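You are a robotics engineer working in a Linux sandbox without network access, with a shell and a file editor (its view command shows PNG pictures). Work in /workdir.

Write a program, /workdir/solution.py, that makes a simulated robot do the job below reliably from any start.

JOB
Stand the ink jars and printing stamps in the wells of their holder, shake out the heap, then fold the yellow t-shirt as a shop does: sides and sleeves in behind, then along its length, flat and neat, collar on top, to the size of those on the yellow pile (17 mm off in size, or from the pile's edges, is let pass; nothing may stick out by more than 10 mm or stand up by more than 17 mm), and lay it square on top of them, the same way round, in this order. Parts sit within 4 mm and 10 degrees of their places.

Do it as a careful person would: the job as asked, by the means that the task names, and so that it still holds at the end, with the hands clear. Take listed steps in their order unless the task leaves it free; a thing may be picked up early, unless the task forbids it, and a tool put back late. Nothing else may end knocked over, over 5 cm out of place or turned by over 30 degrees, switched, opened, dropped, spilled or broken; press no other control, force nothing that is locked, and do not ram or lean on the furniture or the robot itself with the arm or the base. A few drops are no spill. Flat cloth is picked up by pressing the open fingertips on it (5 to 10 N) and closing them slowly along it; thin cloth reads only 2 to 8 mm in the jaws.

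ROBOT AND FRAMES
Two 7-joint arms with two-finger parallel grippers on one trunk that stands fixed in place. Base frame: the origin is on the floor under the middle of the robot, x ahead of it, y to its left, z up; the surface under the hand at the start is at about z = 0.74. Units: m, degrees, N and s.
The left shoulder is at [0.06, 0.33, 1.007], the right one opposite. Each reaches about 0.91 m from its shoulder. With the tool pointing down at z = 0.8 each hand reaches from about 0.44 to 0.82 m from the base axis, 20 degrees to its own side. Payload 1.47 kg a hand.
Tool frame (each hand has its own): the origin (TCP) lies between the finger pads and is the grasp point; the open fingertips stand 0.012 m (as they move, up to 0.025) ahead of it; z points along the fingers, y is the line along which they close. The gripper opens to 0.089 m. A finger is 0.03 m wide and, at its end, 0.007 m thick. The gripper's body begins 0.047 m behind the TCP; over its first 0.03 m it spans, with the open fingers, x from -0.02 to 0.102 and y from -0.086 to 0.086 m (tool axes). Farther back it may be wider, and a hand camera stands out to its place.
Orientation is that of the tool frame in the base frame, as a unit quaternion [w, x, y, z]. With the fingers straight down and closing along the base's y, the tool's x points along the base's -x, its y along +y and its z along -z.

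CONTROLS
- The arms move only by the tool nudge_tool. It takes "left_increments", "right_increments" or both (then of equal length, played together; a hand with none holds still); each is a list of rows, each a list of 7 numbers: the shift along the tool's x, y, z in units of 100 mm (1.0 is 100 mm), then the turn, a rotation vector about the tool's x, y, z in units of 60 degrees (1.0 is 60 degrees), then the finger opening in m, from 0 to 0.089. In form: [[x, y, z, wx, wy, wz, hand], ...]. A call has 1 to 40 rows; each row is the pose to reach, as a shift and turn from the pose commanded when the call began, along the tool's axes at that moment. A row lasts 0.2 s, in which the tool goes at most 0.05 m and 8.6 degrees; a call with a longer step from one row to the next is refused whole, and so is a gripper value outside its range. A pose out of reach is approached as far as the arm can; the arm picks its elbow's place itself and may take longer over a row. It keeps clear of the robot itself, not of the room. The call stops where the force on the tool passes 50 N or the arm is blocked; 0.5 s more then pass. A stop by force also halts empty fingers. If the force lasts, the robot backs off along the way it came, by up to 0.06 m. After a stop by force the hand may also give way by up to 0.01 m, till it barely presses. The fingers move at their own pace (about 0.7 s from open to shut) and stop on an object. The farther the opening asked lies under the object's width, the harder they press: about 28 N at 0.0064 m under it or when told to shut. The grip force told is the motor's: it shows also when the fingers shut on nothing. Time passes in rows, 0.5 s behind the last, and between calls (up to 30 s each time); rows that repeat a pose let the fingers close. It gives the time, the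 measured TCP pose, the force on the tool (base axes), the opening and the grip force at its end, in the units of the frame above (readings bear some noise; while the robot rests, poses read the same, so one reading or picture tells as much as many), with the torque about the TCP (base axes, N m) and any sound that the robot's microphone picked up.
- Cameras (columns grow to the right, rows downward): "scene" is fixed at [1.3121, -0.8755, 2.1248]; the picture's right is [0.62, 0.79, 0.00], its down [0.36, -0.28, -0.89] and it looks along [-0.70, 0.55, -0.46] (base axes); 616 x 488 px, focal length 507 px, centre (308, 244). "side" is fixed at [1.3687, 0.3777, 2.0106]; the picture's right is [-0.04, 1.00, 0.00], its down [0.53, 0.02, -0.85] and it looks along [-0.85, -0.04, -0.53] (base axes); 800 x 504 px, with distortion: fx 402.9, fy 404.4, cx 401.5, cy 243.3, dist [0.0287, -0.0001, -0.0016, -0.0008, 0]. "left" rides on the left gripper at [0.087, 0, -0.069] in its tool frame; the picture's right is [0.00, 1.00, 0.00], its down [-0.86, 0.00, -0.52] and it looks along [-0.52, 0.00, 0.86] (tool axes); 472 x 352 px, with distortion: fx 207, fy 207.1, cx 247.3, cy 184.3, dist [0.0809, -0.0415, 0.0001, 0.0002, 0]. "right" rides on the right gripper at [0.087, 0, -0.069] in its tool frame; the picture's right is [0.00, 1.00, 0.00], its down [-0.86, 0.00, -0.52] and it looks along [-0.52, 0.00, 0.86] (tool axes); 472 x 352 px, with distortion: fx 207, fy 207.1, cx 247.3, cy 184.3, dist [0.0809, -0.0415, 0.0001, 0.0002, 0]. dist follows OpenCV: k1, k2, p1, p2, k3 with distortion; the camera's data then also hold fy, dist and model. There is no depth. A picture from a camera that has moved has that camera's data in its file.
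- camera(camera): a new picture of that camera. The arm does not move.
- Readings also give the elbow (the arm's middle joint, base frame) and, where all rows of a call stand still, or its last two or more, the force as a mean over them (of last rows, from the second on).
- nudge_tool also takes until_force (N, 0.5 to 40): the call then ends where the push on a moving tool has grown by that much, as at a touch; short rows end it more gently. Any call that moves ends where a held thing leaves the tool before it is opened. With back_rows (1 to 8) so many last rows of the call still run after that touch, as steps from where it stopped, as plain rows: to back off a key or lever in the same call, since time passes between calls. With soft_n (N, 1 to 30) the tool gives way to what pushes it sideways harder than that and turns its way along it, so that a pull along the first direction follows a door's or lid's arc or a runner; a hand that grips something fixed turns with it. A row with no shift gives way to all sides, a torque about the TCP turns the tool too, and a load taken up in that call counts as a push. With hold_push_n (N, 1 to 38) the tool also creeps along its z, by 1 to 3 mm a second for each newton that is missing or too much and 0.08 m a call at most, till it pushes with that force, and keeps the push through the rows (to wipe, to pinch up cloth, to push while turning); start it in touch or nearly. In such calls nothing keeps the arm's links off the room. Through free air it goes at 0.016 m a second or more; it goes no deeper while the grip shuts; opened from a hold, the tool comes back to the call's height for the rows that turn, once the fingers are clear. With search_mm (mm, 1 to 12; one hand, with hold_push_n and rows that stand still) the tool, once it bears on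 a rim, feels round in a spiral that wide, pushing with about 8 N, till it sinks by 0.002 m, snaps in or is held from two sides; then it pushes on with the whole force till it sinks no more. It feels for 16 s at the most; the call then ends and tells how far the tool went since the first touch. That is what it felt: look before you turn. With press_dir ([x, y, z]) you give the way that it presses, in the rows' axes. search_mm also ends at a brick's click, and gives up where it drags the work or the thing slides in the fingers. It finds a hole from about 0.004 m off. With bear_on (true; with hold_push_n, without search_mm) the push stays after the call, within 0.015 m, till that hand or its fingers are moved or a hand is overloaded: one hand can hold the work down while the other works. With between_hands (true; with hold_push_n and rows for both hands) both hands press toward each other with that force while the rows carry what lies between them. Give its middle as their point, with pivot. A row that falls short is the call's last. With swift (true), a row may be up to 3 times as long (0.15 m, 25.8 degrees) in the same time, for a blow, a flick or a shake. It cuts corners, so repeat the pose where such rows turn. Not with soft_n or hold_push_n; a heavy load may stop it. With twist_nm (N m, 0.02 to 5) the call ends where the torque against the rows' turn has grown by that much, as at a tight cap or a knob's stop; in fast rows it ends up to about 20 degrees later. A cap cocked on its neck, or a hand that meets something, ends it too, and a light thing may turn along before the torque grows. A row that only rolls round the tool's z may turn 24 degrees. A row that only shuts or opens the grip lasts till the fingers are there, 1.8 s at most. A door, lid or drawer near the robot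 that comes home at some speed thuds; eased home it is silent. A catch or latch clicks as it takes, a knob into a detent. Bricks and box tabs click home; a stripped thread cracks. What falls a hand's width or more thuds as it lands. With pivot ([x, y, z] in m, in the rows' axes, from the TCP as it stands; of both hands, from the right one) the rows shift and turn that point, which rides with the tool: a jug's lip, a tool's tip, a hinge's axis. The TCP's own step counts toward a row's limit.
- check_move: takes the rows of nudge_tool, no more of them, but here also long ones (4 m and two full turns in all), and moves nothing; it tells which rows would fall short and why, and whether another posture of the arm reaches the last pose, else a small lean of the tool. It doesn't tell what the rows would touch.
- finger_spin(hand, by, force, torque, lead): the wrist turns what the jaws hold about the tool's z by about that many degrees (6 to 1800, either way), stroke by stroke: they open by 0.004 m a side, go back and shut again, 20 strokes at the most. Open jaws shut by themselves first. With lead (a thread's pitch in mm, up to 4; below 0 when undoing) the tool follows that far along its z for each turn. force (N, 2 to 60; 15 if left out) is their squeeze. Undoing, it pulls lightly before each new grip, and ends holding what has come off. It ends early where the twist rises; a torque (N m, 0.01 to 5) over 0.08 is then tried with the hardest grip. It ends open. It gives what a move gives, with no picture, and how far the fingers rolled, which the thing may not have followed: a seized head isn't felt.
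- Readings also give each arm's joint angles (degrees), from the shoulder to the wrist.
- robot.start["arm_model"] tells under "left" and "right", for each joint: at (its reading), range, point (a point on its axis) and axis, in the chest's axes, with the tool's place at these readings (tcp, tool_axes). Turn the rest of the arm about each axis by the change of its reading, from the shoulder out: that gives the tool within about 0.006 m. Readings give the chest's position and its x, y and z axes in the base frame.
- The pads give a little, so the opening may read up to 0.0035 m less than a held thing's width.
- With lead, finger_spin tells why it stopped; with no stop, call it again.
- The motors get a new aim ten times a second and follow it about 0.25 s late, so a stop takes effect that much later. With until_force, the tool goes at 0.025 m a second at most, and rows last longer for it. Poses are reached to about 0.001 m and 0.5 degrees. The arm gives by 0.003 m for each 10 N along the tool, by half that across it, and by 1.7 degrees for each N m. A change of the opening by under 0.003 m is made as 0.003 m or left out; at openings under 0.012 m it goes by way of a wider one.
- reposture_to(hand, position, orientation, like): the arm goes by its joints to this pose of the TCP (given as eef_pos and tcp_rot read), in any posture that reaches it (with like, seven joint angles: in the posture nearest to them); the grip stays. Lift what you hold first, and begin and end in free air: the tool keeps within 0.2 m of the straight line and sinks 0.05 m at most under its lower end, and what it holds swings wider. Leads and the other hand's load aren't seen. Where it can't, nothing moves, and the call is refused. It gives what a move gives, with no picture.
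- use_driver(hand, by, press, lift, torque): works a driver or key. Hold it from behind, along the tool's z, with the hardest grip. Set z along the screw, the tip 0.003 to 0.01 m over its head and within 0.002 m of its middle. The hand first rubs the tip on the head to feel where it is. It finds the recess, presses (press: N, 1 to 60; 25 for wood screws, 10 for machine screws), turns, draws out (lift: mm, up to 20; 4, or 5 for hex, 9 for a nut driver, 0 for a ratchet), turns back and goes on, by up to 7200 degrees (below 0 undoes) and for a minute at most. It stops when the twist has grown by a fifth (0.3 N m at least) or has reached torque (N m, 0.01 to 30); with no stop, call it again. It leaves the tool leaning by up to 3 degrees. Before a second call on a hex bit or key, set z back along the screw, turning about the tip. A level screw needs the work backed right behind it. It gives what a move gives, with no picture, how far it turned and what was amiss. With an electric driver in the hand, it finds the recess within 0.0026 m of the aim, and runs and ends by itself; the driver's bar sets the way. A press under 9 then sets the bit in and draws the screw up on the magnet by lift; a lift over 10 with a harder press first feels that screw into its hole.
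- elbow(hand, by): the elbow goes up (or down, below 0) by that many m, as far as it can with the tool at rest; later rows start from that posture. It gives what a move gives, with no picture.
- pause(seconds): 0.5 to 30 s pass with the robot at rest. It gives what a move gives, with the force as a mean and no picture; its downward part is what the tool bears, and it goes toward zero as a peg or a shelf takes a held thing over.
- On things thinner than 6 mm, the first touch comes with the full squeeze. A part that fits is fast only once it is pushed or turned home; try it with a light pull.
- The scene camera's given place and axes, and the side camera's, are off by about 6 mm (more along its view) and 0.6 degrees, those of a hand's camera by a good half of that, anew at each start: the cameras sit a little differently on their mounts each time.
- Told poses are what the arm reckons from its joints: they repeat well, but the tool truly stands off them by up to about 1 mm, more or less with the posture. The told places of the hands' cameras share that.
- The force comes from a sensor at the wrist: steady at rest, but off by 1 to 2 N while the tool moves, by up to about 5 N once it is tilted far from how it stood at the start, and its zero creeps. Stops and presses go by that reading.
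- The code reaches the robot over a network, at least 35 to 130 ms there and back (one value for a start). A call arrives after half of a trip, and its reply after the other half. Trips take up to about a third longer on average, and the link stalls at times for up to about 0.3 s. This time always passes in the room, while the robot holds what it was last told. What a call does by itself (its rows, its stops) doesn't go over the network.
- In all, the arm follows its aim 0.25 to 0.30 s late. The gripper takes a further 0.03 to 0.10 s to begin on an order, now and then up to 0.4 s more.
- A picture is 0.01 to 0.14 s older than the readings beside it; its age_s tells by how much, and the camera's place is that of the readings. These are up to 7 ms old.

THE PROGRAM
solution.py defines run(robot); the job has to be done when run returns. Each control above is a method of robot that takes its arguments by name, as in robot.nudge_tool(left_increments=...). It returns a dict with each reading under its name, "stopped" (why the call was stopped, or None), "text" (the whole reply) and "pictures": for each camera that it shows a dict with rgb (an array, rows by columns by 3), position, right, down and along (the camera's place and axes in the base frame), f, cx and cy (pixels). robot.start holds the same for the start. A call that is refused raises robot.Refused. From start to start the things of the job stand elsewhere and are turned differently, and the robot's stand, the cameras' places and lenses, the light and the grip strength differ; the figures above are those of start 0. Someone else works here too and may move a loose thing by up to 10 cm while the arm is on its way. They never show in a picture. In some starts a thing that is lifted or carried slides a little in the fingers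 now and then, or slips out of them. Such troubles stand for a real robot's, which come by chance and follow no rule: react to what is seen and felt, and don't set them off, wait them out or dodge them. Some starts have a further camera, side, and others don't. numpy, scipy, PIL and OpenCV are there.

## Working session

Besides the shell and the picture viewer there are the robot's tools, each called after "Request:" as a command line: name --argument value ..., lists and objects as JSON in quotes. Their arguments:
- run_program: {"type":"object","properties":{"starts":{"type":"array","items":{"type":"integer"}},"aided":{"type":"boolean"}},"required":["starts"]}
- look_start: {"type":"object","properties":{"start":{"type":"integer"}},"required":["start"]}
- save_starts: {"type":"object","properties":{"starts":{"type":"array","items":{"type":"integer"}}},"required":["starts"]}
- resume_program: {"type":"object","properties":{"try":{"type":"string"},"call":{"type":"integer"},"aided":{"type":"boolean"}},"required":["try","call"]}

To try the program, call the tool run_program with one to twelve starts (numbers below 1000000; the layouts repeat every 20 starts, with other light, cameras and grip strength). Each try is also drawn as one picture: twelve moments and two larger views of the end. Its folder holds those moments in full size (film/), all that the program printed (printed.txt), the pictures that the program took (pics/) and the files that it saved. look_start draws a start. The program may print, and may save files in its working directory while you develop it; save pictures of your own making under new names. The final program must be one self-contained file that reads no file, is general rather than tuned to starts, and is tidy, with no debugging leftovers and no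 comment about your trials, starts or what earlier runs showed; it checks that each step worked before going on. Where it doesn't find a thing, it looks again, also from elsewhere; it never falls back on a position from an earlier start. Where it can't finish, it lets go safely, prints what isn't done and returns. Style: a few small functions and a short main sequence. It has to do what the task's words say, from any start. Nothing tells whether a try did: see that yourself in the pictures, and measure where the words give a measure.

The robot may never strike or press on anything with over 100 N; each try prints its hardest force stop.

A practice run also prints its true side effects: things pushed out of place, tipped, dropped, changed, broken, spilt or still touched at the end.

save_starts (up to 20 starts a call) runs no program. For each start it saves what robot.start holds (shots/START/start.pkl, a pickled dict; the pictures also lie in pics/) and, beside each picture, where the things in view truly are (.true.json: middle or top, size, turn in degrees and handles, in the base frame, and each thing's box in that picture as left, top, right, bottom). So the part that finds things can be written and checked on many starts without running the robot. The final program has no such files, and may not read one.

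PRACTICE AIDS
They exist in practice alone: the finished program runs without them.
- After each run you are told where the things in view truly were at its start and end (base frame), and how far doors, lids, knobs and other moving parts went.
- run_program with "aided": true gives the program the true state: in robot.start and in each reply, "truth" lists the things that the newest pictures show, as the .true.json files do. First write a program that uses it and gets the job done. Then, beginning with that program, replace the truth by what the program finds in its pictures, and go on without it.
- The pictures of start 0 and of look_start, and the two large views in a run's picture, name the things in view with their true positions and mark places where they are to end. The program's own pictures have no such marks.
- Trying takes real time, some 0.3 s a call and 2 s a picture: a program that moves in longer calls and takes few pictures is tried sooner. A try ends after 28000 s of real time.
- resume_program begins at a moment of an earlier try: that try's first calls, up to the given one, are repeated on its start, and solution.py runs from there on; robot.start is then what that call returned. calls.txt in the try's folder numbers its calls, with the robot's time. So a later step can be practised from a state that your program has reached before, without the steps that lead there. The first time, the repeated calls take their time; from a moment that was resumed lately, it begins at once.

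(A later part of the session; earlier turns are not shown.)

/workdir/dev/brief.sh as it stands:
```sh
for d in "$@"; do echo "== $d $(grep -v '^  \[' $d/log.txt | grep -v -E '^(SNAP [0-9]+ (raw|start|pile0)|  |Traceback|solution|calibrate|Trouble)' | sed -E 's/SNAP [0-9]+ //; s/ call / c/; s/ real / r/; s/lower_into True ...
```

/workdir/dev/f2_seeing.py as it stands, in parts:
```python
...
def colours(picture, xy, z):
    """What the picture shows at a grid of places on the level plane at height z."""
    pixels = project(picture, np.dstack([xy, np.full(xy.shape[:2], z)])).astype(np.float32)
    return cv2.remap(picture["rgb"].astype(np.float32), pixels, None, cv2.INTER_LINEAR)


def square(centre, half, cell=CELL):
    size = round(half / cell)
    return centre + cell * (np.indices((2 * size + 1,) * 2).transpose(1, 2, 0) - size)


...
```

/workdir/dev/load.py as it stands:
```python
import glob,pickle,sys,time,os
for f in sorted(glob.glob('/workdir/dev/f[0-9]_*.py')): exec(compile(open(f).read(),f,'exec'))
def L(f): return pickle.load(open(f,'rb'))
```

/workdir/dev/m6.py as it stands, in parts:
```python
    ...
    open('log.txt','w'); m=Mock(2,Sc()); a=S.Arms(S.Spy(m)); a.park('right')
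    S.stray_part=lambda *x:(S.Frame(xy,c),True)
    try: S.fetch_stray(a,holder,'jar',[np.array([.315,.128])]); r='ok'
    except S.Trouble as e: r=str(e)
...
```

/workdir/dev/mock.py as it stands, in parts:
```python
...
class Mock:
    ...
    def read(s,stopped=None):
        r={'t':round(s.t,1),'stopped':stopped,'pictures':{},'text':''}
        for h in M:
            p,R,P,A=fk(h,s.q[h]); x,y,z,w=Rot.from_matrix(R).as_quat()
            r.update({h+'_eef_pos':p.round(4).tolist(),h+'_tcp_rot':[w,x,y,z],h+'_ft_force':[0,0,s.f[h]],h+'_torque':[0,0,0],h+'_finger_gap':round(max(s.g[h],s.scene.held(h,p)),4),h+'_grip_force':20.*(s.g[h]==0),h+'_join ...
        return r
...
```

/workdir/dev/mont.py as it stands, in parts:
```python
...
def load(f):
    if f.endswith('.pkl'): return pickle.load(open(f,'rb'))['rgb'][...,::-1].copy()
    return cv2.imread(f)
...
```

Request:
run_program --starts '[0,1,2,3,4,5,6,7,8,9,10,11]' --aided true

```text
start 0: the program ran to its end; ended at 599 s after 383 calls; force stops 0; side effects: none; picture: runs/021_start0/film.png
truly, at the start (base frame, m): fabric ink jar middle [0.315, 0.128, 0.775], turned -90.0 degrees; fabric ink jar middle [0.383, 0.14, 0.775], turned -90.0 degrees; fabric ink jar middle [0.451, 0.128, 0.775], turned -90.0 degrees; printing stamp middle [0.516, 0.133, 0.767], turned -90.0 degrees; printing stamp middle [0.572, 0.133, 0.767], turned -90.0 degrees; yellow t-shirt middle [0.323, -0.133, 0.772], its own corners (two of the hem, then the upper outer ends) [[0.244, -0.138, 0.741], [0.316, -0.129, 0.741], [0.372, -0.231, 0.741], [0.268, -0.056, 0.741]], the middle of its top edge [0.407, -0.155, 0.745], 21% lying open; ink holder middle [0.44, 0.246, 0.757], turned -90.0 degrees; ink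 board middle [0.44, 0.188, 0.748], turned -90.0 degrees
truly, at the end (base frame, m): fabric ink jar middle [0.315, 0.128, 0.775], turned -90.0 degrees; fabric ink jar middle [0.386, 0.248, 0.781], turned -8.0 degrees; fabric ink jar middle [0.439, 0.149, 0.767], turned -174.0 degrees; printing stamp middle [0.53, 0.148, 0.765], turned 41.0 degrees; printing stamp middle [0.561, 0.255, 0.773], turned -88.0 degrees; yellow t-shirt middle [0.323, -0.133, 0.772], its own corners (two of the hem, then the upper outer ends) [[0.244, -0.138, 0.741], [0.316, -0.129, 0.741], [0.372, -0.231, 0.741], [0.268, -0.056, 0.741]], the middle of its top edge [0.407, -0.155, 0.745], 21% lying open; ink board middle [0.44, 0.188, 0.748], turned -90.0 degrees; ink holder middle [0.441, 0.25, 0.757], turned -88.0 degrees; folded yellow t-shirt middle [0.56, -0.659, 0.771], turned -56.0 degrees; folded yellow t-shirt middle [0.556, -0.661, 0.75], turned -58.0 degrees
The jars and stamps are not all in their wells: a well of the holder is still empty.

start 1: the program ran to its end; ended at 411 s after 264 calls; force stops 0; side effects: none; picture: runs/021_start1/film.png
truly, at the start (base frame, m): fabric ink jar middle [0.315, 0.128, 0.775], turned -90.0 degrees; fabric ink jar middle [0.383, 0.14, 0.775], turned -90.0 degrees; fabric ink jar middle [0.451, 0.128, 0.775], turned -90.0 degrees; printing stamp middle [0.516, 0.133, 0.767], turned -90.0 degrees; printing stamp middle [0.572, 0.133, 0.767], turned -90.0 degrees; yellow t-shirt middle [0.323, -0.133, 0.772], its own corners (two of the hem, then the upper outer ends) [[0.244, -0.138, 0.741], [0.316, -0.129, 0.741], [0.372, -0.231, 0.741], [0.268, -0.056, 0.741]], the middle of its top edge [0.407, -0.155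, 0.745], 21% lying open; ink holder middle [0.44, 0.246, 0.757], turned -90.0 degrees; ink board middle [0.44, 0.188, 0.748], turned -90.0 degrees
truly, at the end (base frame, m): fabric ink jar middle [0.315, 0.128, 0.775], turned -90.0 degrees; fabric ink jar middle [0.411, 0.141, 0.767], turned -172.0 degrees; fabric ink jar middle [0.447, 0.246, 0.781], turned -94.0 degrees; printing stamp middle [0.516, 0.133, 0.767], turned -90.0 degrees; printing stamp middle [0.572, 0.133, 0.767], turned -90.0 degrees; yellow t-shirt middle [0.323, -0.133, 0.772], its own corners (two of the hem, then the upper outer ends) [[0.244, -0.138, 0.741], [0.316, -0.129, 0.741], [0.372, -0.231, 0.741], [0.268, -0.056, 0.741]], the middle of its top edge [0.407, -0.155, 0.745], 21% lying open; ink board middle [0.44, 0.188, 0.748], turned -90.0 degrees; ink holder middle [0.44, 0.246, 0.757], turned -90.0 degrees; folded yellow t-shirt middle [0.603, -0.646, 0.771], turned -63.0 degrees; folded yellow t-shirt middle [0.599, -0.647, 0.75], turned -65.0 degrees
The jars and stamps are not all in their wells: a well of the holder is still empty.

start 2: the program ran to its end; ended at 305 s after 189 calls; force stops 0; side effects: none; picture: runs/021_start2/film.png
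truly, at the start (base frame, m): fabric ink jar middle [0.315, 0.128, 0.775], turned -90.0 degrees; fabric ink jar middle [0.383, 0.14, 0.775], turned -90.0 degrees; fabric ink jar middle [0.451, 0.128, 0.775], turned -90.0 degrees; printing stamp middle [0.516, 0.133, 0.767], turned -90.0 degrees; printing stamp middle [0.572, 0.133, 0.767], turned -90.0 degrees; yellow t-shirt middle [0.317, -0.151, 0.772], its own corners (two of the hem, then the upper outer ends) [[0.396, -0.147, 0.741], [0.324, -0.156, 0.741], [0.268, -0.053, 0.741], [0.372, -0.228, 0.741]], the middle of its top edge [0.233, -0.129, 0.745], 21% lying open; ink holder middle [0.44, 0.246, 0.757], turned -90.0 degrees; ink board middle [0.44, 0.188, 0.748], turned -90.0 degrees
truly, at the end (base frame, m): fabric ink jar middle [0.325, 0.245, 0.781], turned -90.0 degrees; fabric ink jar middle [0.387, 0.248, 0.781], turned -90.0 degrees; fabric ink jar middle [0.447, 0.245, 0.781], turned -93.0 degrees; printing stamp middle [0.508, 0.246, 0.773], turned -91.0 degrees; printing stamp middle [0.561, 0.246, 0.773], turned -89.0 degrees; yellow t-shirt middle [0.317, -0.151, 0.772], its own corners (two of the hem, then the upper outer ends) [[0.396, -0.147, 0.741], [0.324, -0.156, 0.741], [0.268, -0.053, 0.741], [0.372, -0.228, 0.741]], the middle of its top edge [0.233, -0.129, 0.745], 21% lying open; ink holder middle [0.441, 0.246, 0.757], turned -90.0 degrees; ink board middle [0.44, 0.188, 0.748], turned -90.0 degrees; folded yellow t-shirt middle [0.583, -0.708, 0.771], turned -100.0 degrees; folded yellow t-shirt middle [0.581, -0.709, 0.75], turned -102.0 degrees

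start 3: the program ran to its end; ended at 475 s after 296 calls; force stops 0; side effects: none; picture: runs/021_start3/film.png
truly, at the start (base frame, m): fabric ink jar middle [0.315, 0.128, 0.775], turned -90.0 degrees; fabric ink jar middle [0.383, 0.14, 0.775], turned -90.0 degrees; fabric ink jar middle [0.451, 0.128, 0.775], turned -90.0 degrees; printing stamp middle [0.516, 0.133, 0.767], turned -90.0 degrees; printing stamp middle [0.572, 0.133, 0.767], turned -90.0 degrees; yellow t-shirt middle [0.323, -0.133, 0.772], its own corners (two of the hem, then the upper outer ends) [[0.244, -0.138, 0.741], [0.316, -0.129, 0.741], [0.372, -0.231, 0.741], [0.268, -0.056, 0.741]], the middle of its top edge [0.407, -0.155, 0.745], 21% lying open; ink board middle [0.44, 0.188, 0.748], turned -90.0 degrees; ink holder middle [0.44, 0.246, 0.757], turned -90.0 degrees
truly, at the end (base frame, m): fabric ink jar middle [0.323, 0.272, 0.781], turned -90.0 degrees; fabric ink jar middle [0.445, 0.185, 0.767], turned -25.0 degrees; fabric ink jar middle [0.445, 0.128, 0.775], turned -93.0 degrees; printing stamp middle [0.558, 0.252, 0.773], turned -96.0 degrees; printing stamp middle [0.316, 0.171, 0.767], turned -91.0 degrees; yellow t-shirt middle [0.323, -0.133, 0.772], its own corners (two of the hem, then the upper outer ends) [[0.244, -0.138, 0.741], [0.316, -0.129, 0.741], [0.372, -0.231, 0.741], [0.268, -0.056, 0.741]], the middle of its top edge [0.407, -0.155, 0.745], 21% lying open; ink board middle [0.44, 0.188, 0.748], turned -90.0 degrees; ink holder middle [0.438, 0.262, 0.757], turned -95.0 degrees; folded yellow t-shirt middle [0.58, -0.718, 0.771], turned -94.0 degrees; folded yellow t-shirt middle [0.579, -0.718, 0.75], turned -97.0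 degrees
The jars and stamps are not all in their wells: a well of the holder is still empty.

start 4: the program ran to its end; ended at 409 s after 256 calls; force stops 0; side effects: none; picture: runs/021_start4/film.png
truly, at the start (base frame, m): fabric ink jar middle [0.315, 0.128, 0.775], turned -90.0 degrees; fabric ink jar middle [0.383, 0.14, 0.775], turned -90.0 degrees; fabric ink jar middle [0.451, 0.128, 0.775], turned -90.0 degrees; printing stamp middle [0.516, 0.133, 0.767], turned -90.0 degrees; printing stamp middle [0.572, 0.133, 0.767], turned -90.0 degrees; yellow t-shirt middle [0.317, -0.151, 0.772], its own corners (two of the hem, then the upper outer ends) [[0.396, -0.147, 0.741], [0.324, -0.156, 0.741], [0.268, -0.053, 0.741], [0.372, -0.228, 0.741]], the middle of its top edge [0.233, -0.129, 0.745], 21% lying open; ink holder middle [0.44, 0.246, 0.757], turned -90.0 degrees; ink board middle [0.44, 0.188, 0.748], turned -90.0 degrees
truly, at the end (base frame, m): fabric ink jar middle [0.315, 0.128, 0.775], turned -90.0 degrees; fabric ink jar middle [0.391, 0.16, 0.767], turned -172.0 degrees; fabric ink jar middle [0.451, 0.128, 0.775], turned -90.0 degrees; printing stamp middle [0.516, 0.133, 0.767], turned -90.0 degrees; printing stamp middle [0.572, 0.133, 0.767], turned -90.0 degrees; yellow t-shirt middle [0.317, -0.151, 0.772], its own corners (two of the hem, then the upper outer ends) [[0.396, -0.147, 0.741], [0.324, -0.156, 0.741], [0.268, -0.053, 0.741], [0.372, -0.228, 0.741]], the middle of its top edge [0.233, -0.129, 0.745], 21% lying open; ink board middle [0.44, 0.188, 0.748], turned -90.0 degrees; ink holder middle [0.44, 0.246, 0.757], turned -90.0 degrees; folded yellow t-shirt middle [0.596, -0.623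, 0.771], turned -118.0 degrees; folded yellow t-shirt middle [0.594, -0.614, 0.75], turned -121.0 degrees
The jars and stamps are not all in their wells: a well of the holder is still empty.

start 5: the program ran to its end; ended at 442 s after 256 calls; force stops 0; side effects: none; picture: runs/021_start5/film.png
truly, at the start (base frame, m): fabric ink jar middle [0.315, 0.128, 0.775], turned -90.0 degrees; fabric ink jar middle [0.383, 0.14, 0.775], turned -90.0 degrees; fabric ink jar middle [0.451, 0.128, 0.775], turned -90.0 degrees; printing stamp middle [0.516, 0.133, 0.767], turned -90.0 degrees; printing stamp middle [0.572, 0.133, 0.767], turned -90.0 degrees; yellow t-shirt middle [0.323, -0.133, 0.772], its own corners (two of the hem, then the upper outer ends) [[0.244, -0.138, 0.741], [0.316, -0.129, 0.741], [0.372, -0.231, 0.741], [0.268, -0.056, 0.741]], the middle of its top edge [0.407, -0.155, 0.745], 21% lying open; ink holder middle [0.44, 0.246, 0.757], turned -90.0 degrees; ink board middle [0.44, 0.188, 0.748], turned -90.0 degrees
truly, at the end (base frame, m): fabric ink jar middle [0.315, 0.128, 0.775], turned -90.0 degrees; fabric ink jar middle [0.382, 0.122, 0.767], turned 166.0 degrees; fabric ink jar middle [0.451, 0.128, 0.775], turned -90.0 degrees; printing stamp middle [0.516, 0.133, 0.767], turned -90.0 degrees; printing stamp middle [0.572, 0.133, 0.767], turned -90.0 degrees; yellow t-shirt middle [0.323, -0.133, 0.772], its own corners (two of the hem, then the upper outer ends) [[0.244, -0.138, 0.741], [0.316, -0.129, 0.741], [0.372, -0.231, 0.741], [0.268, -0.056, 0.741]], the middle of its top edge [0.407, -0.155, 0.745], 21% lying open; ink board middle [0.44, 0.188, 0.748], turned -90.0 degrees; ink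 holder middle [0.44, 0.246, 0.757], turned -90.0 degrees; folded yellow t-shirt middle [0.57, -0.721, 0.771], turned -101.0 degrees; folded yellow t-shirt middle [0.568, -0.722, 0.75], turned -103.0 degrees
The jars and stamps are not all in their wells: a well of the holder is still empty.

start 6: the program ran to its end; ended at 432 s after 257 calls; force stops 0; side effects: none; picture: runs/021_start6/film.png
truly, at the start (base frame, m): fabric ink jar middle [0.315, 0.128, 0.775], turned -90.0 degrees; fabric ink jar middle [0.383, 0.14, 0.775], turned -90.0 degrees; fabric ink jar middle [0.451, 0.128, 0.775], turned -90.0 degrees; printing stamp middle [0.516, 0.133, 0.767], turned -90.0 degrees; printing stamp middle [0.572, 0.133, 0.767], turned -90.0 degrees; yellow t-shirt middle [0.323, -0.133, 0.772], its own corners (two of the hem, then the upper outer ends) [[0.244, -0.138, 0.741], [0.316, -0.129, 0.741], [0.372, -0.231, 0.741], [0.268, -0.056, 0.741]], the middle of its top edge [0.407, -0.155, 0.745], 21% lying open; ink holder middle [0.44, 0.246, 0.757], turned -90.0 degrees; ink board middle [0.44, 0.188, 0.748], turned -90.0 degrees
truly, at the end (base frame, m): fabric ink jar middle [0.315, 0.128, 0.775], turned -90.0 degrees; fabric ink jar middle [0.388, 0.162, 0.767], turned 177.0 degrees; fabric ink jar middle [0.451, 0.128, 0.775], turned -90.0 degrees; printing stamp middle [0.516, 0.133, 0.767], turned -90.0 degrees; printing stamp middle [0.572, 0.133, 0.767], turned -90.0 degrees; yellow t-shirt middle [0.323, -0.133, 0.772], its own corners (two of the hem, then the upper outer ends) [[0.244, -0.138, 0.741], [0.316, -0.129, 0.741], [0.372, -0.231, 0.741], [0.268, -0.056, 0.741]], the middle of its top edge [0.407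, -0.155, 0.745], 21% lying open; ink board middle [0.44, 0.188, 0.748], turned -90.0 degrees; ink holder middle [0.44, 0.246, 0.757], turned -90.0 degrees; folded yellow t-shirt middle [0.515, -0.738, 0.771], turned -90.0 degrees; folded yellow t-shirt middle [0.513, -0.735, 0.75], turned -93.0 degrees
The jars and stamps are not all in their wells: a well of the holder is still empty.

start 7: the program ran to its end; ended at 444 s after 262 calls; force stops 0; side effects: none; picture: runs/021_start7/film.png
truly, at the start (base frame, m): fabric ink jar middle [0.315, 0.128, 0.775], turned -90.0 degrees; fabric ink jar middle [0.383, 0.14, 0.775], turned -90.0 degrees; fabric ink jar middle [0.451, 0.128, 0.775], turned -90.0 degrees; printing stamp middle [0.516, 0.133, 0.767], turned -90.0 degrees; printing stamp middle [0.572, 0.133, 0.767], turned -90.0 degrees; yellow t-shirt middle [0.317, -0.151, 0.772], its own corners (two of the hem, then the upper outer ends) [[0.396, -0.147, 0.741], [0.324, -0.156, 0.741], [0.268, -0.053, 0.741], [0.372, -0.228, 0.741]], the middle of its top edge [0.233, -0.129, 0.745], 21% lying open; ink holder middle [0.44, 0.246, 0.757], turned -90.0 degrees; ink board middle [0.44, 0.188, 0.748], turned -90.0 degrees
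truly, at the end (base frame, m): fabric ink jar middle [0.314, 0.127, 0.775], turned -90.0 degrees; fabric ink jar middle [0.634, 0.0, 0.77], turned 8.0 degrees; fabric ink jar middle [0.451, 0.128, 0.775], turned -90.0 degrees; printing stamp middle [0.516, 0.133, 0.767], turned -90.0 degrees; printing stamp middle [0.572, 0.133, 0.767], turned -90.0 degrees; yellow t-shirt middle [0.317, -0.151, 0.772], its own corners (two of the hem, then the upper outer ends) [[0.396, -0.147, 0.741], [0.324, -0.156, 0.741], [0.268, -0.053, 0.741], [0.372, -0.228, 0.741]], the middle of its top edge [0.233, -0.129, 0.745], 21% lying open; type leaflet middle [0.909, 0.108, 0.873], turned -90.0 degrees; ink board middle [0.44, 0.188, 0.748], turned -90.0 degrees; folded yellow t-shirt middle [0.451, -0.678, 0.771], turned -106.0 degrees; folded yellow t-shirt middle [0.449, -0.675, 0.75], turned -108.0 degrees; ink holder middle [0.44, 0.246, 0.757], turned -90.0 degrees
The jars and stamps are not all in their wells: a well of the holder is still empty.

start 8: the program ran to its end; ended at 464 s after 290 calls; force stops 0; side effects: none; picture: runs/021_start8/film.png
truly, at the start (base frame, m): fabric ink jar middle [0.315, 0.128, 0.775], turned -90.0 degrees; fabric ink jar middle [0.383, 0.14, 0.775], turned -90.0 degrees; fabric ink jar middle [0.451, 0.128, 0.775], turned -90.0 degrees; printing stamp middle [0.516, 0.133, 0.767], turned -90.0 degrees; printing stamp middle [0.572, 0.133, 0.767], turned -90.0 degrees; yellow t-shirt middle [0.317, -0.151, 0.772], its own corners (two of the hem, then the upper outer ends) [[0.396, -0.147, 0.741], [0.324, -0.156, 0.741], [0.268, -0.053, 0.741], [0.372, -0.228, 0.741]], the middle of its top edge [0.233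, -0.129, 0.745], 21% lying open; ink holder middle [0.44, 0.246, 0.757], turned -90.0 degrees; ink board middle [0.44, 0.188, 0.748], turned -90.0 degrees
truly, at the end (base frame, m): fabric ink jar middle [0.322, 0.272, 0.781], turned -94.0 degrees; fabric ink jar middle [0.383, 0.268, 0.781], turned -94.0 degrees; fabric ink jar middle [0.446, 0.263, 0.781], turned -94.0 degrees; printing stamp middle [0.406, 0.181, 0.765], turned 108.0 degrees; printing stamp middle [0.56, 0.256, 0.773], turned -93.0 degrees; yellow t-shirt middle [0.317, -0.151, 0.772], its own corners (two of the hem, then the upper outer ends) [[0.396, -0.147, 0.741], [0.324, -0.156, 0.741], [0.268, -0.053, 0.741], [0.372, -0.228, 0.741]], the middle of its top edge [0.233, -0.129, 0.745], 21% lying open; ink board middle [0.435, 0.206, 0.748], turned -94.0 degrees; ink holder middle [0.438, 0.265, 0.757], turned -94.0 degrees; folded yellow t-shirt middle [0.659, -0.695, 0.771], turned -69.0 degrees; folded yellow t-shirt middle [0.657, -0.69, 0.75], turned -72.0 degrees
The jars and stamps are not all in their wells: a well of the holder is still empty.

start 9: the program ran to its end; ended at 253 s after 157 calls; force stops 0; side effects: none; picture: runs/021_start9/film.png
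truly, at the start (base frame, m): fabric ink jar middle [0.315, 0.128, 0.775], turned -90.0 degrees; fabric ink jar middle [0.383, 0.14, 0.775], turned -90.0 degrees; fabric ink jar middle [0.451, 0.128, 0.775], turned -90.0 degrees; printing stamp middle [0.516, 0.133, 0.767], turned -90.0 degrees; printing stamp middle [0.572, 0.133, 0.767], turned -90.0 degrees; yellow t-shirt middle [0.317, -0.151, 0.772], its own corners (two of the hem, then the upper outer ends) [[0.396, -0.147, 0.741], [0.324, -0.156, 0.741], [0.268, -0.053, 0.741], [0.372, -0.228, 0.741]], the middle of its top edge [0.233, -0.129, 0.745], 21% lying open; ink holder middle [0.44, 0.246, 0.757], turned -90.0 degrees; ink board middle [0.44, 0.188, 0.748], turned -90.0 degrees
truly, at the end (base frame, m): fabric ink jar middle [0.323, 0.288, 0.781], turned -97.0 degrees; fabric ink jar middle [0.384, 0.28, 0.781], turned -95.0 degrees; fabric ink jar middle [0.445, 0.273, 0.781], turned -123.0 degrees; printing stamp middle [0.396, 0.184, 0.763], turned 99.0 degrees; printing stamp middle [0.558, 0.256, 0.773], turned -98.0 degrees; yellow t-shirt middle [0.317, -0.151, 0.772], its own corners (two of the hem, then the upper outer ends) [[0.396, -0.147, 0.741], [0.324, -0.156, 0.741], [0.268, -0.053, 0.741], [0.372, -0.228, 0.741]], the middle of its top edge [0.233, -0.129, 0.745], 21% lying open; ink board middle [0.431, 0.216, 0.748], turned -97.0 degrees; ink holder middle [0.438, 0.273, 0.757], turned -98.0 degrees; folded yellow t-shirt middle [0.621, -0.659, 0.771], turned -109.0 degrees; folded yellow t-shirt middle [0.619, -0.654, 0.75], turned -111.0 degrees; type leaflet middle [0.909, 0.108, 0.873], turned -90.0 degrees
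The jars and stamps are not all in their wells: a well of the holder is still empty.

start 10: the program ran to its end; ended at 305 s after 196 calls; force stops 0; side effects: none; picture: runs/021_start10/film.png
truly, at the start (base frame, m): fabric ink jar middle [0.315, 0.128, 0.775], turned -90.0 degrees; fabric ink jar middle [0.383, 0.14, 0.775], turned -90.0 degrees; fabric ink jar middle [0.451, 0.128, 0.775], turned -90.0 degrees; printing stamp middle [0.516, 0.133, 0.767], turned -90.0 degrees; printing stamp middle [0.572, 0.133, 0.767], turned -90.0 degrees; yellow t-shirt middle [0.317, -0.151, 0.772], its own corners (two of the hem, then the upper outer ends) [[0.396, -0.147, 0.741], [0.324, -0.156, 0.741], [0.268, -0.053, 0.741], [0.372, -0.228, 0.741]], the middle of its top edge [0.233, -0.129, 0.745], 21% lying open; ink holder middle [0.44, 0.246, 0.757], turned -90.0 degrees; ink board middle [0.44, 0.188, 0.748], turned -90.0 degrees
truly, at the end (base frame, m): fabric ink jar middle [0.327, 0.304, 0.781], turned -97.0 degrees; fabric ink jar middle [0.387, 0.294, 0.781], turned -85.0 degrees; fabric ink jar middle [0.45, 0.285, 0.781], turned -98.0 degrees; printing stamp middle [0.509, 0.278, 0.773], turned -98.0 degrees; printing stamp middle [0.4, 0.198, 0.763], turned 105.0 degrees; yellow t-shirt middle [0.317, -0.151, 0.772], its own corners (two of the hem, then the upper outer ends) [[0.396, -0.147, 0.741], [0.324, -0.156, 0.741], [0.268, -0.053, 0.741], [0.372, -0.228, 0.741]], the middle of its top edge [0.233, -0.129, 0.745], 21% lying open; ink board middle [0.434, 0.227, 0.748], turned -97.0 degrees; ink holder middle [0.442, 0.287, 0.757], turned -98.0 degrees; folded yellow t-shirt middle [0.645, -0.7, 0.771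], turned -103.0 degrees; folded yellow t-shirt middle [0.643, -0.699, 0.75], turned -106.0 degrees
The jars and stamps are not all in their wells: a well of the holder is still empty.

start 11: the program ran to its end; ended at 377 s after 243 calls; force stops 0; side effects: none; picture: runs/021_start11/film.png
truly, at the start (base frame, m): fabric ink jar middle [0.315, 0.128, 0.775], turned -90.0 degrees; fabric ink jar middle [0.383, 0.14, 0.775], turned -90.0 degrees; fabric ink jar middle [0.451, 0.128, 0.775], turned -90.0 degrees; printing stamp middle [0.516, 0.133, 0.767], turned -90.0 degrees; printing stamp middle [0.572, 0.133, 0.767], turned -90.0 degrees; yellow t-shirt middle [0.323, -0.133, 0.772], its own corners (two of the hem, then the upper outer ends) [[0.244, -0.138, 0.741], [0.316, -0.129, 0.741], [0.372, -0.231, 0.741], [0.268, -0.056, 0.741]], the middle of its top edge [0.407, -0.155, 0.745], 21% lying open; ink holder middle [0.44, 0.246, 0.757], turned -90.0 degrees; ink board middle [0.44, 0.188, 0.748], turned -90.0 degrees
truly, at the end (base frame, m): fabric ink jar middle [0.324, 0.248, 0.781], turned -92.0 degrees; fabric ink jar middle [0.386, 0.248, 0.781], turned -110.0 degrees; fabric ink jar middle [0.448, 0.247, 0.781], turned -90.0 degrees; printing stamp middle [0.521, 0.17, 0.765], turned 91.0 degrees; printing stamp middle [0.562, 0.246, 0.773], turned -89.0 degrees; yellow t-shirt middle [0.323, -0.133, 0.772], its own corners (two of the hem, then the upper outer ends) [[0.244, -0.138, 0.741], [0.316, -0.129, 0.741], [0.372, -0.231, 0.741], [0.268, -0.056, 0.741]], the middle of its top edge [0.407, -0.155, 0.745], 21% lying open; ink board middle [0.44, 0.188, 0.748], turned -90.0 degrees; ink holder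 middle [0.44, 0.248, 0.757], turned -90.0 degrees; type leaflet middle [0.909, 0.108, 0.873], turned -90.0 degrees; folded yellow t-shirt middle [0.595, -0.762, 0.771], turned -88.0 degrees; folded yellow t-shirt middle [0.593, -0.759, 0.75], turned -91.0 degrees
The jars and stamps are not all in their wells: a well of the holder is still empty.
```

```bash
cd /workdir/dev; for k in 0 1 4 5 6 7 8 9 11 3; do echo "== $k $(grep -v -E '^  \[|^SNAP|calibrate|aim_stamp' ../runs/021_start$k/log.txt | sed -E 's/lower_into True/in/; s/stray_part/sp/; s/fetch_stray/fs/; s/F\(/(/; s/(0\.[0-9]{3})[0-9]/\1/g; s/, /,/g' | cut -c1-70 | uniq | head -42 | tr '\n' '|')"; done
```

```text
== 0 DROP jar 0.205|TROUBLE seat 23 forced drop|TROUBLE seat 33 the fingers met something beside the jar|TROUBLE seat 43 the fingers met something beside the jar|truth [([0.382,0.156,0.767],89)]|sp ((0.382,0.155,272.0),True)|truth [([0.382,0.156,0.767],89)]|sp ((0.380,0.155,272.0),True)|shift_part None|fs True|truth [([0.659,0.0,0.762],89)]|sp ((0.614,0.037,0.0),False)|truth [([0.659,0.0,0.762],89)]|sp ((0.656,0.003,0.0),True)|shift_part None|fs True|truth [([0.635,-0.002,0.77],0)]|sp ((0.602,0.029,0.0),False)|truth [([0.635,-0.002,0.77],0)]|sp ((0.630,-0.000,0.0),False)|shift_part None|fs True|in|seat True|DROP stamp 0.208|TROUBLE seat 110 forced drop|truth [([0.511,0.16,0.763],112)]|sp ((0.502,0.239,0.0),False)|truth [([0.511,0.16,0.763],112)]|sp None|truth [([0.511,0.16,0.763],112)]|sp None|truth [([0.511,0.16,0.763],112)]|sp ((0.437,0.095,0.0),False)|truth [([0.511,0.16,0.763],112)]|sp ((0.473,0.103,0.0),False)|TROUBLE shift_part 127 the part is not in the fingers|TROUBLE fs 127 the part is not in the fingers|truth [([0.511,0.16,0.763],112)]|sp ((0.408,0.121,0.0),False)|truth [([0.511,0.16,0.763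],112)]|sp None|
== 1 DROP jar 0.215|TROUBLE seat 23 forced drop|TROUBLE seat 33 the fingers met something beside the jar|TROUBLE seat 43 the fingers met something beside the jar|in|seat True|TROUBLE seat 68 the fingers met something beside the jar|TROUBLE seat 78 the fingers met something beside the jar|truth [([0.386,0.166,0.767],89),([0.447,0.246,0.781],0)]|sp ((0.385,0.166,272.0),True)|truth [([0.386,0.166,0.767],89),([0.447,0.246,0.781],0)]|sp ((0.387,0.172,0.0),False)|shift_part None|fs True|TROUBLE seat 101 the fingers met something beside the jar|TROUBLE seat 111 the fingers met something beside the jar|TROUBLE seat 121 the fingers met something beside the jar|TROUBLE seat 131 the fingers met something beside the jar|TROUBLE seat 141 the fingers met something beside the jar|TROUBLE seat 151 the fingers met something beside the jar|TROUBLE seat 161 the fingers met something beside the jar|TROUBLE seat 171 the fingers met something beside the jar|TROUBLE seat 181 the fingers met something beside the jar|TROUBLE seat 191 the fingers met something beside the jar|TROUBLE seat 201 the fingers met something beside the jar|TROUBLE seat 211 the fingers met something beside the jar|TROUBLE seat 221 the fingers met something beside the jar|TROUBLE seat 231 the fingers met something beside the jar|TROUBLE seat 241 the fingers met something beside the jar|TROUBLE seat 251 the fingers met something beside the jar|TROUBLE seat 261 the fingers met something beside the jar|put_down None|
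== 4 DROP jar 0.21|TROUBLE seat 23 forced drop|TROUBLE seat 33 the fingers met something beside the jar|TROUBLE seat 43 the fingers met something beside the jar|TROUBLE seat 53 the fingers met something beside the jar|TROUBLE seat 63 the fingers met something beside the jar|TROUBLE seat 73 the fingers met something beside the jar|TROUBLE seat 83 the fingers met something beside the jar|TROUBLE seat 93 the fingers met something beside the jar|TROUBLE seat 103 the fingers met something beside the jar|TROUBLE seat 113 the fingers met something beside the jar|TROUBLE seat 123 the fingers met something beside the jar|TROUBLE seat 133 the fingers met something beside the jar|TROUBLE seat 143 the fingers met something beside the jar|TROUBLE seat 153 the fingers met something beside the jar|TROUBLE seat 163 the fingers met something beside the jar|TROUBLE seat 173 the fingers met something beside the jar|TROUBLE seat 183 the fingers met something beside the jar|TROUBLE seat 193 the fingers met something beside the jar|TROUBLE seat 203 the fingers met something beside the jar|TROUBLE seat 213 the fingers met something beside the jar|TROUBLE seat 223 the fingers met something beside the jar|TROUBLE seat 233 the fingers met something beside the jar|TROUBLE seat 243 the fingers met something beside the jar|TROUBLE seat 253 the fingers met something beside the jar|put_down None|
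== 5 DROP jar 0.2|TROUBLE seat 23 forced drop|TROUBLE seat 33 the fingers met something beside the jar|TROUBLE seat 43 the fingers met something beside the jar|TROUBLE seat 53 the fingers met something beside the jar|TROUBLE seat 63 the fingers met something beside the jar|TROUBLE seat 73 the fingers met something beside the jar|TROUBLE seat 83 the fingers met something beside the jar|TROUBLE seat 93 the fingers met something beside the jar|TROUBLE seat 103 the fingers met something beside the jar|TROUBLE seat 113 the fingers met something beside the jar|TROUBLE seat 123 the fingers met something beside the jar|TROUBLE seat 133 the fingers met something beside the jar|TROUBLE seat 143 the fingers met something beside the jar|TROUBLE seat 153 the fingers met something beside the jar|TROUBLE seat 163 the fingers met something beside the jar|TROUBLE seat 173 the fingers met something beside the jar|TROUBLE seat 183 the fingers met something beside the jar|TROUBLE seat 193 the fingers met something beside the jar|TROUBLE seat 203 the fingers met something beside the jar|TROUBLE seat 213 the fingers met something beside the jar|TROUBLE seat 223 the fingers met something beside the jar|TROUBLE seat 233 the fingers met something beside the jar|TROUBLE seat 243 the fingers met something beside the jar|TROUBLE seat 253 the fingers met something beside the jar|put_down None|
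== 6 DROP jar 0.198|TROUBLE seat 23 forced drop|TROUBLE seat 33 the fingers met something beside the jar|TROUBLE seat 43 the fingers met something beside the jar|TROUBLE seat 53 the fingers met something beside the jar|TROUBLE seat 63 the fingers met something beside the jar|TROUBLE seat 73 the fingers met something beside the jar|TROUBLE seat 83 the fingers met something beside the jar|TROUBLE seat 93 the fingers met something beside the jar|TROUBLE seat 103 the fingers met something beside the jar|TROUBLE seat 113 the fingers met something beside the jar|TROUBLE seat 123 the fingers met something beside the jar|TROUBLE seat 133 the fingers met something beside the jar|TROUBLE seat 143 the fingers met something beside the jar|TROUBLE seat 153 the fingers met something beside the jar|TROUBLE seat 163 the fingers met something beside the jar|TROUBLE seat 173 the fingers met something beside the jar|TROUBLE seat 183 the fingers met something beside the jar|TROUBLE seat 193 the fingers met something beside the jar|TROUBLE seat 203 the fingers met something beside the jar|TROUBLE seat 213 the fingers met something beside the jar|TROUBLE seat 223 the fingers met something beside the jar|TROUBLE seat 233 the fingers met something beside the jar|TROUBLE seat 243 the fingers met something beside the jar|TROUBLE seat 254 the jar is not in the fingers|put_down None|
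== 7 DROP jar 0.208|TROUBLE seat 23 forced drop|TROUBLE seat 33 the fingers met something beside the jar|TROUBLE seat 43 the fingers met something beside the jar|TROUBLE seat 53 the fingers met something beside the jar|TROUBLE seat 63 the fingers met something beside the jar|TROUBLE seat 73 the fingers met something beside the jar|TROUBLE seat 83 the fingers met something beside the jar|TROUBLE seat 93 the fingers met something beside the jar|TROUBLE seat 103 the fingers met something beside the jar|TROUBLE seat 113 the fingers met something beside the jar|TROUBLE seat 123 the fingers met something beside the jar|TROUBLE seat 133 the fingers met something beside the jar|TROUBLE seat 143 the fingers met something beside the jar|TROUBLE seat 153 the fingers met something beside the jar|TROUBLE seat 163 the fingers met something beside the jar|TROUBLE seat 173 the fingers met something beside the jar|TROUBLE seat 183 the fingers met something beside the jar|TROUBLE seat 193 the fingers met something beside the jar|TROUBLE seat 203 the fingers met something beside the jar|TROUBLE seat 213 the fingers met something beside the jar|TROUBLE seat 223 the fingers met something beside the jar|truth [([0.382,0.16,0.767],89)]|sp ((0.383,0.160,280.0),True)|truth [([0.382,0.16,0.767],89)]|sp ((0.381,0.158,280.0),True)|shift_part None|fs True|truth [([0.656,0.0,0.762],89)]|sp ((0.609,0.041,0.0),False)|truth [([0.656,0.0,0.762],89)]|sp ((0.637,0.011,0.0),False)|TROUBLE shift_part 247 the part is not in the fingers|TROUBLE fs 247 the part is not in the fingers|truth [([0.656,0.0,0.762],89)]|sp ((0.615,0.036,0.0),False)|truth [([0.656,0.0,0.762],89)]|sp ((0.655,0.000,0.0),True)|shift_part None|fs True|put_down None|
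== 8 DROP jar 0.218|TROUBLE seat 23 forced drop|truth [([0.389,0.217,0.799],0)]|sp ((0.383,0.218,0.0),False)|truth [([0.389,0.217,0.799],0)]|sp ((0.387,0.218,0.0),False)|shift_part None|fs True|in|seat True|DROP stamp 0.215|TROUBLE seat 64 forced drop|truth [([0.52,0.214,0.785],0)]|sp ((0.523,0.215,0.0),False)|truth [([0.52,0.214,0.785],0)]|sp ((0.515,0.215,0.0),False)|shift_part None|fs True|in|seat True|in|seat True|in|seat True|DROP stamp 0.211|TROUBLE seat 136 forced drop|TROUBLE seat 146 the fingers met something beside the stamp|TROUBLE seat 156 the fingers met something beside the stamp|TROUBLE seat 166 the fingers met something beside the stamp|TROUBLE seat 176 the fingers met something beside the stamp|TROUBLE seat 186 the fingers met something beside the stamp|TROUBLE seat 196 the fingers met something beside the stamp|TROUBLE seat 206 the fingers met something beside the stamp|TROUBLE seat 216 the fingers met something beside the stamp|TROUBLE seat 226 the fingers met something beside the stamp|TROUBLE seat 236 the fingers met something beside the stamp|truth [([0.406,0.181,0.765],90),([0.56,0.256,0.773],0)]|sp ((0.412,0.168,0.0),False)|truth [([0.406,0.181,0.765],90),([0.56,0.256,0.773],0)]|sp ((0.410,0.164,0.0),False)|TROUBLE shift_part 247 the part is not in the fingers|TROUBLE fs 247 the part is not in the fingers|
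== 9 DROP jar 0.228|TROUBLE seat 23 forced drop|truth [([0.38,0.227,0.799],0)]|sp ((0.375,0.229,0.0),False)|truth [([0.38,0.227,0.799],0)]|sp ((0.379,0.227,0.0),False)|shift_part None|fs True|in|seat True|DROP stamp 0.225|TROUBLE seat 64 forced drop|truth [([0.513,0.224,0.785],0)]|sp ((0.517,0.225,0.0),False)|truth [([0.513,0.224,0.785],0)]|sp ((0.507,0.231,0.0),False)|shift_part None|fs True|in|seat True|in|seat True|in|seat True|DROP stamp 0.221|TROUBLE seat 136 forced drop|truth [([0.398,0.187,0.763],112),([0.559,0.263,0.773],0)]|sp ((0.505,0.261,0.0),False)|truth [([0.398,0.187,0.763],112),([0.559,0.263,0.773],0)]|sp ((0.475,0.291,0.0),False)|TROUBLE shift_part 147 the part is not in the fingers|TROUBLE fs 147 the part is not in the fingers|truth [([0.396,0.184,0.763],112),([0.558,0.256,0.773],0)]|sp None|truth [([0.396,0.184,0.763],112),([0.558,0.256,0.773],0)]|sp None|truth [([0.396,0.184,0.763],112),([0.558,0.256,0.773],0)]|sp None|fs False|put_down None|
== 11 TROUBLE seat 20 the fingers met something beside the jar|DROP jar 0.213|TROUBLE seat 33 forced drop|  TEXT t: 73.5 left_eef_pos: [0.409,0.181,0.813] left_tcp_rot: [0.0,0.|TROUBLE seat 44 stopped in row 2 (left hand): the held thing left the |truth [([0.413,0.176,0.767],89)]|sp ((0.414,0.176,312.0),True)|truth [([0.413,0.176,0.767],89)]|sp ((0.412,0.176,312.0),True)|shift_part None|fs True|truth [([0.663,0.001,0.762],89)]|sp ((0.610,0.038,0.0),False)|truth [([0.663,0.001,0.762],89)]|sp ((0.648,0.004,0.0),False)|TROUBLE shift_part 68 the part is not in the fingers|TROUBLE fs 68 the part is not in the fingers|truth [([0.663,0.001,0.762],90)]|sp ((0.610,0.038,0.0),False)|truth [([0.663,0.001,0.762],90)]|sp ((0.648,0.004,0.0),False)|TROUBLE shift_part 79 the part is not in the fingers|TROUBLE fs 79 the part is not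 in the fingers|truth [([0.663,0.001,0.762],90)]|sp None|truth [([0.663,0.001,0.762],90)]|sp ((0.664,0.000,0.0),True)|truth [([0.663,0.001,0.762],90)]|sp ((0.664,0.000,0.0),True)|shift_part None|fs True|truth [([0.632,0.002,0.77],0)]|sp None|truth [([0.632,0.002,0.77],0)]|sp ((0.632,0.004,0.0),False)|truth [([0.632,0.002,0.77],0)]|sp ((0.630,0.002,0.0),False)|shift_part None|fs True|in|seat True|DROP stamp 0.21|
== 3 DROP jar 0.235|TROUBLE seat 23 forced drop|truth [([0.391,0.256,0.787],53)]|sp ((0.402,0.268,0.0),False)|truth [([0.391,0.256,0.787],53)]|sp ((0.400,0.266,0.0),False)|shift_part None|fs True|truth []|sp ((0.321,0.134,0.0),False)|truth []|sp ((0.315,0.128,0.0),False)|shift_part None|fs True|in|seat True|DROP stamp 0.238|TROUBLE seat 77 forced drop|truth [([0.569,0.239,0.785],0)]|sp ((0.575,0.238,0.0),False)|truth [([0.569,0.239,0.785],0)]|sp ((0.565,0.238,0.0),False)|shift_part None|fs True|truth [([0.326,0.171,0.767],0)]|sp ((0.325,0.174,0.0),False)|truth [([0.326,0.171,0.767],0)]|sp ((0.325,0.172,0.0),False)|shift_part None|fs True|TROUBLE seat 114 the stamp is not in the fingers|in|seat True|DROP jar 0.2309999999999998|TROUBLE seat 146 forced drop|TROUBLE seat 157 the jar is not in the fingers|truth [([0.323,0.272,0.781],0),([0.445,0.19,0.767],89)]|sp ((0.443,0.190,224.0),True)|truth [([0.323,0.272,0.781],0),([0.445,0.19,0.767],89)]|sp ((0.443,0.188,224.0),True)|  TEXT t: 280.4 left_eef_pos: [0.454,0.180,0.876] left_tcp_rot: [0.001|TROUBLE shift_part 169 stopped in row 5 (left hand): the held thing le|
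```

```bash
cd /workdir/dev; python3 - <<'E'
exec(open('/workdir/dev/load.py').read())
for k in (3,8,9,10,0):
    last=None
    for f in sorted(glob.glob(f'/workdir/runs/021_start{k}/shot*.pkl')):
        p=L(f); h=[x for x in p['all'] or [] if x['name']=='ink holder']
        if not h: continue
        c=np.array(h[0]['centre'][:2])
        if last is not None and np.linalg.norm(c-last[0])>0.0025: print(k,'moved',last[1],p['call'],c-last[0],h[0]['yaw'])
        last=c,p['call']
E
grep -E '^  \[(6[5-9]|7[0-9]|8[0-2]) ' ../runs/021_start9/log.txt | cut -c1-140
```

```text
3 moved 30 39 [-0.002  0.016] -95.0
8 moved 129 139 [-0.002  0.019] -94.0
9 moved 129 139 [-0.001  0.032] -97.0
9 moved 143 150 [-0.001 -0.005] -98.0
10 moved 135 145 [0.001 0.042] -98.0
0 moved 283 292 [0.    0.004] -88.0
  [65 2s t=111.6 ] L[0.5106,0.2247,0.8916] g0.0889 F[-0.1,0.2,-0.2] T[-0.01,-0.02,0.0] q[-15,4,28,125,-3,51,15]
  [66 4s t=114.7 ] L[0.4412,0.1211,0.9448] g0.0889 F[0.1,-0.6,0.4] T[0.09,0.01,0.0] q[1,2,34,118,-14,70,131]
  [68 2s t=116.3 ] L[0.4415,0.1496,0.9448] g0.0889 F[-1.0,-0.1,0.7] T[0.0,-0.13,-0.05] q[0,-2,32,122,-13,68,127]
  [70 1s t=117.7 ] L[0.5171,0.159,0.9456] g0.0889 F[-0.3,-0.4,0.3] T[0.05,-0.04,-0.02] q[15,10,13,108,-16,70,124]
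  [72 3s t=120.7 ] L[0.5073,0.232,0.8923] g0.0889 F[-0.2,-0.1,0.1] T[0.03,-0.05,0.0] q[-16,4,29,126,-2,51,14]
  [73 1s t=121.7 ] L[0.5069,0.2313,0.8567] g0.054 F[-0.2,-0.1,0.0] T[0.02,-0.05,0.0] q[-22,8,34,128,-6,45,17]
  [74 3s t=124.9 ] L[0.5081,0.2317,0.7938] g0.054 F[-0.3,-0.2,-0.5] T[0.04,-0.05,-0.01] q[-18,17,31,130,-14,36,23]
  [75 3s t=126.7 ] L[0.5079,0.2317,0.7982] g0.0407 F[-0.4,0.1,-0.6] T[-0.01,-0.06,-0.01] q[-19,16,31,130,-14,36,22]
  [76 3s t=129.3 ] L[0.3907,0.146,0.8451] g0.0407 F[-0.2,0.5,0.0] T[-0.07,-0.03,0.01] q[-12,-8,42,146,8,40,23]
  [77 5s t=133.0 stopped in row 2 (left hand): the force on the tool changed by as much] L[0.3917,0.1456,0.7781] g0.0407 F[0.1,-0.5,0.0] T[0
  [78 3s t=134.9 ] L[0.3909,0.1459,0.9014] g0.0572 F[-0.2,0.1,-0.4] T[-0.01,-0.05,0.0] q[-11,-16,39,142,13,51,19]
  [79 3s t=137.9 ] L[0.4415,0.1186,0.9542] g0.0572 F[-0.6,-0.4,0.3] T[0.05,-0.09,-0.03] q[15,1,21,117,-14,71,131]
  [81 3s t=141.4 ] L[0.5614,0.246,0.8917] g0.0572 F[-1.0,-0.2,-0.1] T[0.03,-0.15,0.0] q[-18,14,29,115,-8,53,14]
  [82 2s t=142.4 ] L[0.561,0.2455,0.8368] g0.0889 F[-0.4,0.2,-0.3] T[-0.03,-0.07,-0.01] q[-16,19,27,118,-12,46,17]
```

```bash
cd /workdir/dev; grep -E '^  \[(13[0-7]) ' ../runs/021_start9/log.txt | cut -c1-140;  grep -E '^  \[(3[1-8]) ' ../runs/021_start3/log.txt | cut -c1-170; python3 - <<'E'
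exec(open('/workdir/dev/load.py').read())
ims=[]
for k,call in [(0,113),(8,139),(9,139),(10,145),(11,230),(4,26),(3,26),(7,243),(11,62),(3,160),(1,84),(5,250)]:
    fs=[L(f) for f in sorted(glob.glob(f'/workdir/runs/021_start{k}/shot*.pkl'))]
    p=min(fs,key=lambda p:abs(p['call']-call))
    c=np.array([0.44,0.19]) if (k,call) not in((7,243),(11,62)) else np.array([.62,.02])
    v=colours(p,square(c,0.19,0.001),0.77)[:,60:330]
    ims.append((v*min(2,220/np.percentile(v,98))).clip(0,255).astype(np.uint8))
    print(k,p['call'],[(x['centre'],x['tilt'],x['yaw']) for x in p['all'] if x['name'][-3:] in('jar','amp') and x['tilt']>3])
cv2.imwrite('/workdir/v/a.png',np.vstack([np.hstack(ims[:6]),np.hstack(ims[6:])])[...,::-1])
E
```

```text
  [130 1s t=212.2 ] L[0.5073,0.2455,0.8773] g0.0889 F[-0.6,-0.1,-0.1] T[0.01,-0.09,-0.01] q[-21,5,32,128,-4,48,15]
  [131 2s t=214.0 ] L[0.3962,0.147,0.8824] g0.0889 F[-0.1,0.3,-0.2] T[-0.04,-0.01,-0.01] q[28,-10,1,142,0,47,29]
  [132 1s t=215.0 ] L[0.3967,0.1464,0.8383] g0.0472 F[-0.7,-0.1,0.1] T[0.01,-0.13,0.01] q[27,-4,1,145,0,39,29]
  [133 3s t=217.4 ] L[0.3966,0.1462,0.7943] g0.0472 F[-0.3,0.0,0.1] T[0.0,-0.06,-0.01] q[27,3,1,146,0,31,29]
  [134 1s t=218.5 ] L[0.3965,0.1463,0.7958] g0.0238 F[-0.4,0.2,-0.4] T[-0.03,-0.08,0.0] q[27,3,1,146,0,31,29]
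  [135 3s t=220.1 ] L[0.3917,0.2205,0.8305] g0.0238 F[-0.7,-2.0,-0.5] T[-0.04,-0.1,0.01] q[22,-9,-4,152,-1,37,19]
  [136 2s t=221.7 ] L[0.3922,0.2212,0.8182] g0.0893 F[0.0,-1.3,1.3] T[0.07,-0.01,0.01] q[22,-7,-4,153,-1,34,19]
  [137 3s t=223.4 ] L[0.3921,0.2216,0.8919] g0.0889 F[-0.9,0.0,0.4] T[0.02,-0.12,0.0] q[21,-18,-3,148,-1,49,19]
  [31 3s t=54.9 ] L[0.4004,0.2654,0.8923] g0.0887 F[0.0,0.0,0.2] T[-0.01,0.02,0.01] q[11,-18,0,148,0,50,10]
  [32 1s t=55.7 ] L[0.4002,0.2667,0.8528] g0.0749 F[-0.1,-0.1,0.2] T[0.01,0.0,-0.01] q[11,-13,0,151,0,42,10]
  [33 3s t=58.5 ] L[0.4009,0.2655,0.8006] g0.0756 F[0.9,-3.0,2.0] T[-0.1,0.02,0.06] q[11,-4,0,154,1,30,10]
  [34 3s t=60.3 ] L[0.3998,0.2664,0.8091] g0.0445 F[-0.1,-0.3,-0.3] T[-0.03,-0.01,0.01] q[11,-6,0,154,0,32,10]
  [35 4s t=63.0 ] L[0.3893,0.1444,0.8449] g0.0445 F[0.2,0.0,-0.6] T[0.01,0.03,-0.01] q[18,-6,12,146,2,40,28]
  [36 4s t=65.7 stopped in row 2 (left hand): the force on the tool changed by as much] L[0.3906,0.1442,0.8026] g0.0445 F[-0.1,0.1,0.1] T[0.04,-0.01,0.0] q[18,1,12,147,0,
  [37 3s t=67.6 ] L[0.3895,0.1447,0.9006] g0.0604 F[0.0,0.0,-0.3] T[0.01,0.01,0.01] q[18,-13,11,142,3,51,26]
  [38 3s t=70.4 ] L[0.4402,0.1176,0.9535] g0.0604 F[0.0,0.1,0.2] T[-0.01,0.01,0.0] q[14,1,22,118,-13,71,131]
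0 113 [([0.511, 0.16, 0.763], 112, 90.0)]
8 139 [([0.402, 0.181, 0.765], 90, 104.0)]
9 139 [([0.398, 0.187, 0.763], 112, 100.0)]
10 145 [([0.4, 0.198, 0.763], 112, 105.0)]
11 234 [([0.521, 0.17, 0.765], 90, 91.0)]
4 26 [([0.384, 0.162, 0.767], 89, -111.0)]
3 26 [([0.391, 0.256, 0.787], 53, -82.0)]
7 243 [([0.656, 0.0, 0.762], 89, 85.0)]
11 62 [([0.663, 0.001, 0.762], 89, -91.0)]
3 160 [([0.445, 0.19, 0.767], 89, -47.0)]
1 83 [([0.386, 0.166, 0.767], 89, -175.0)]
5 249 [([0.382, 0.122, 0.767], 90, 165.0)]
```

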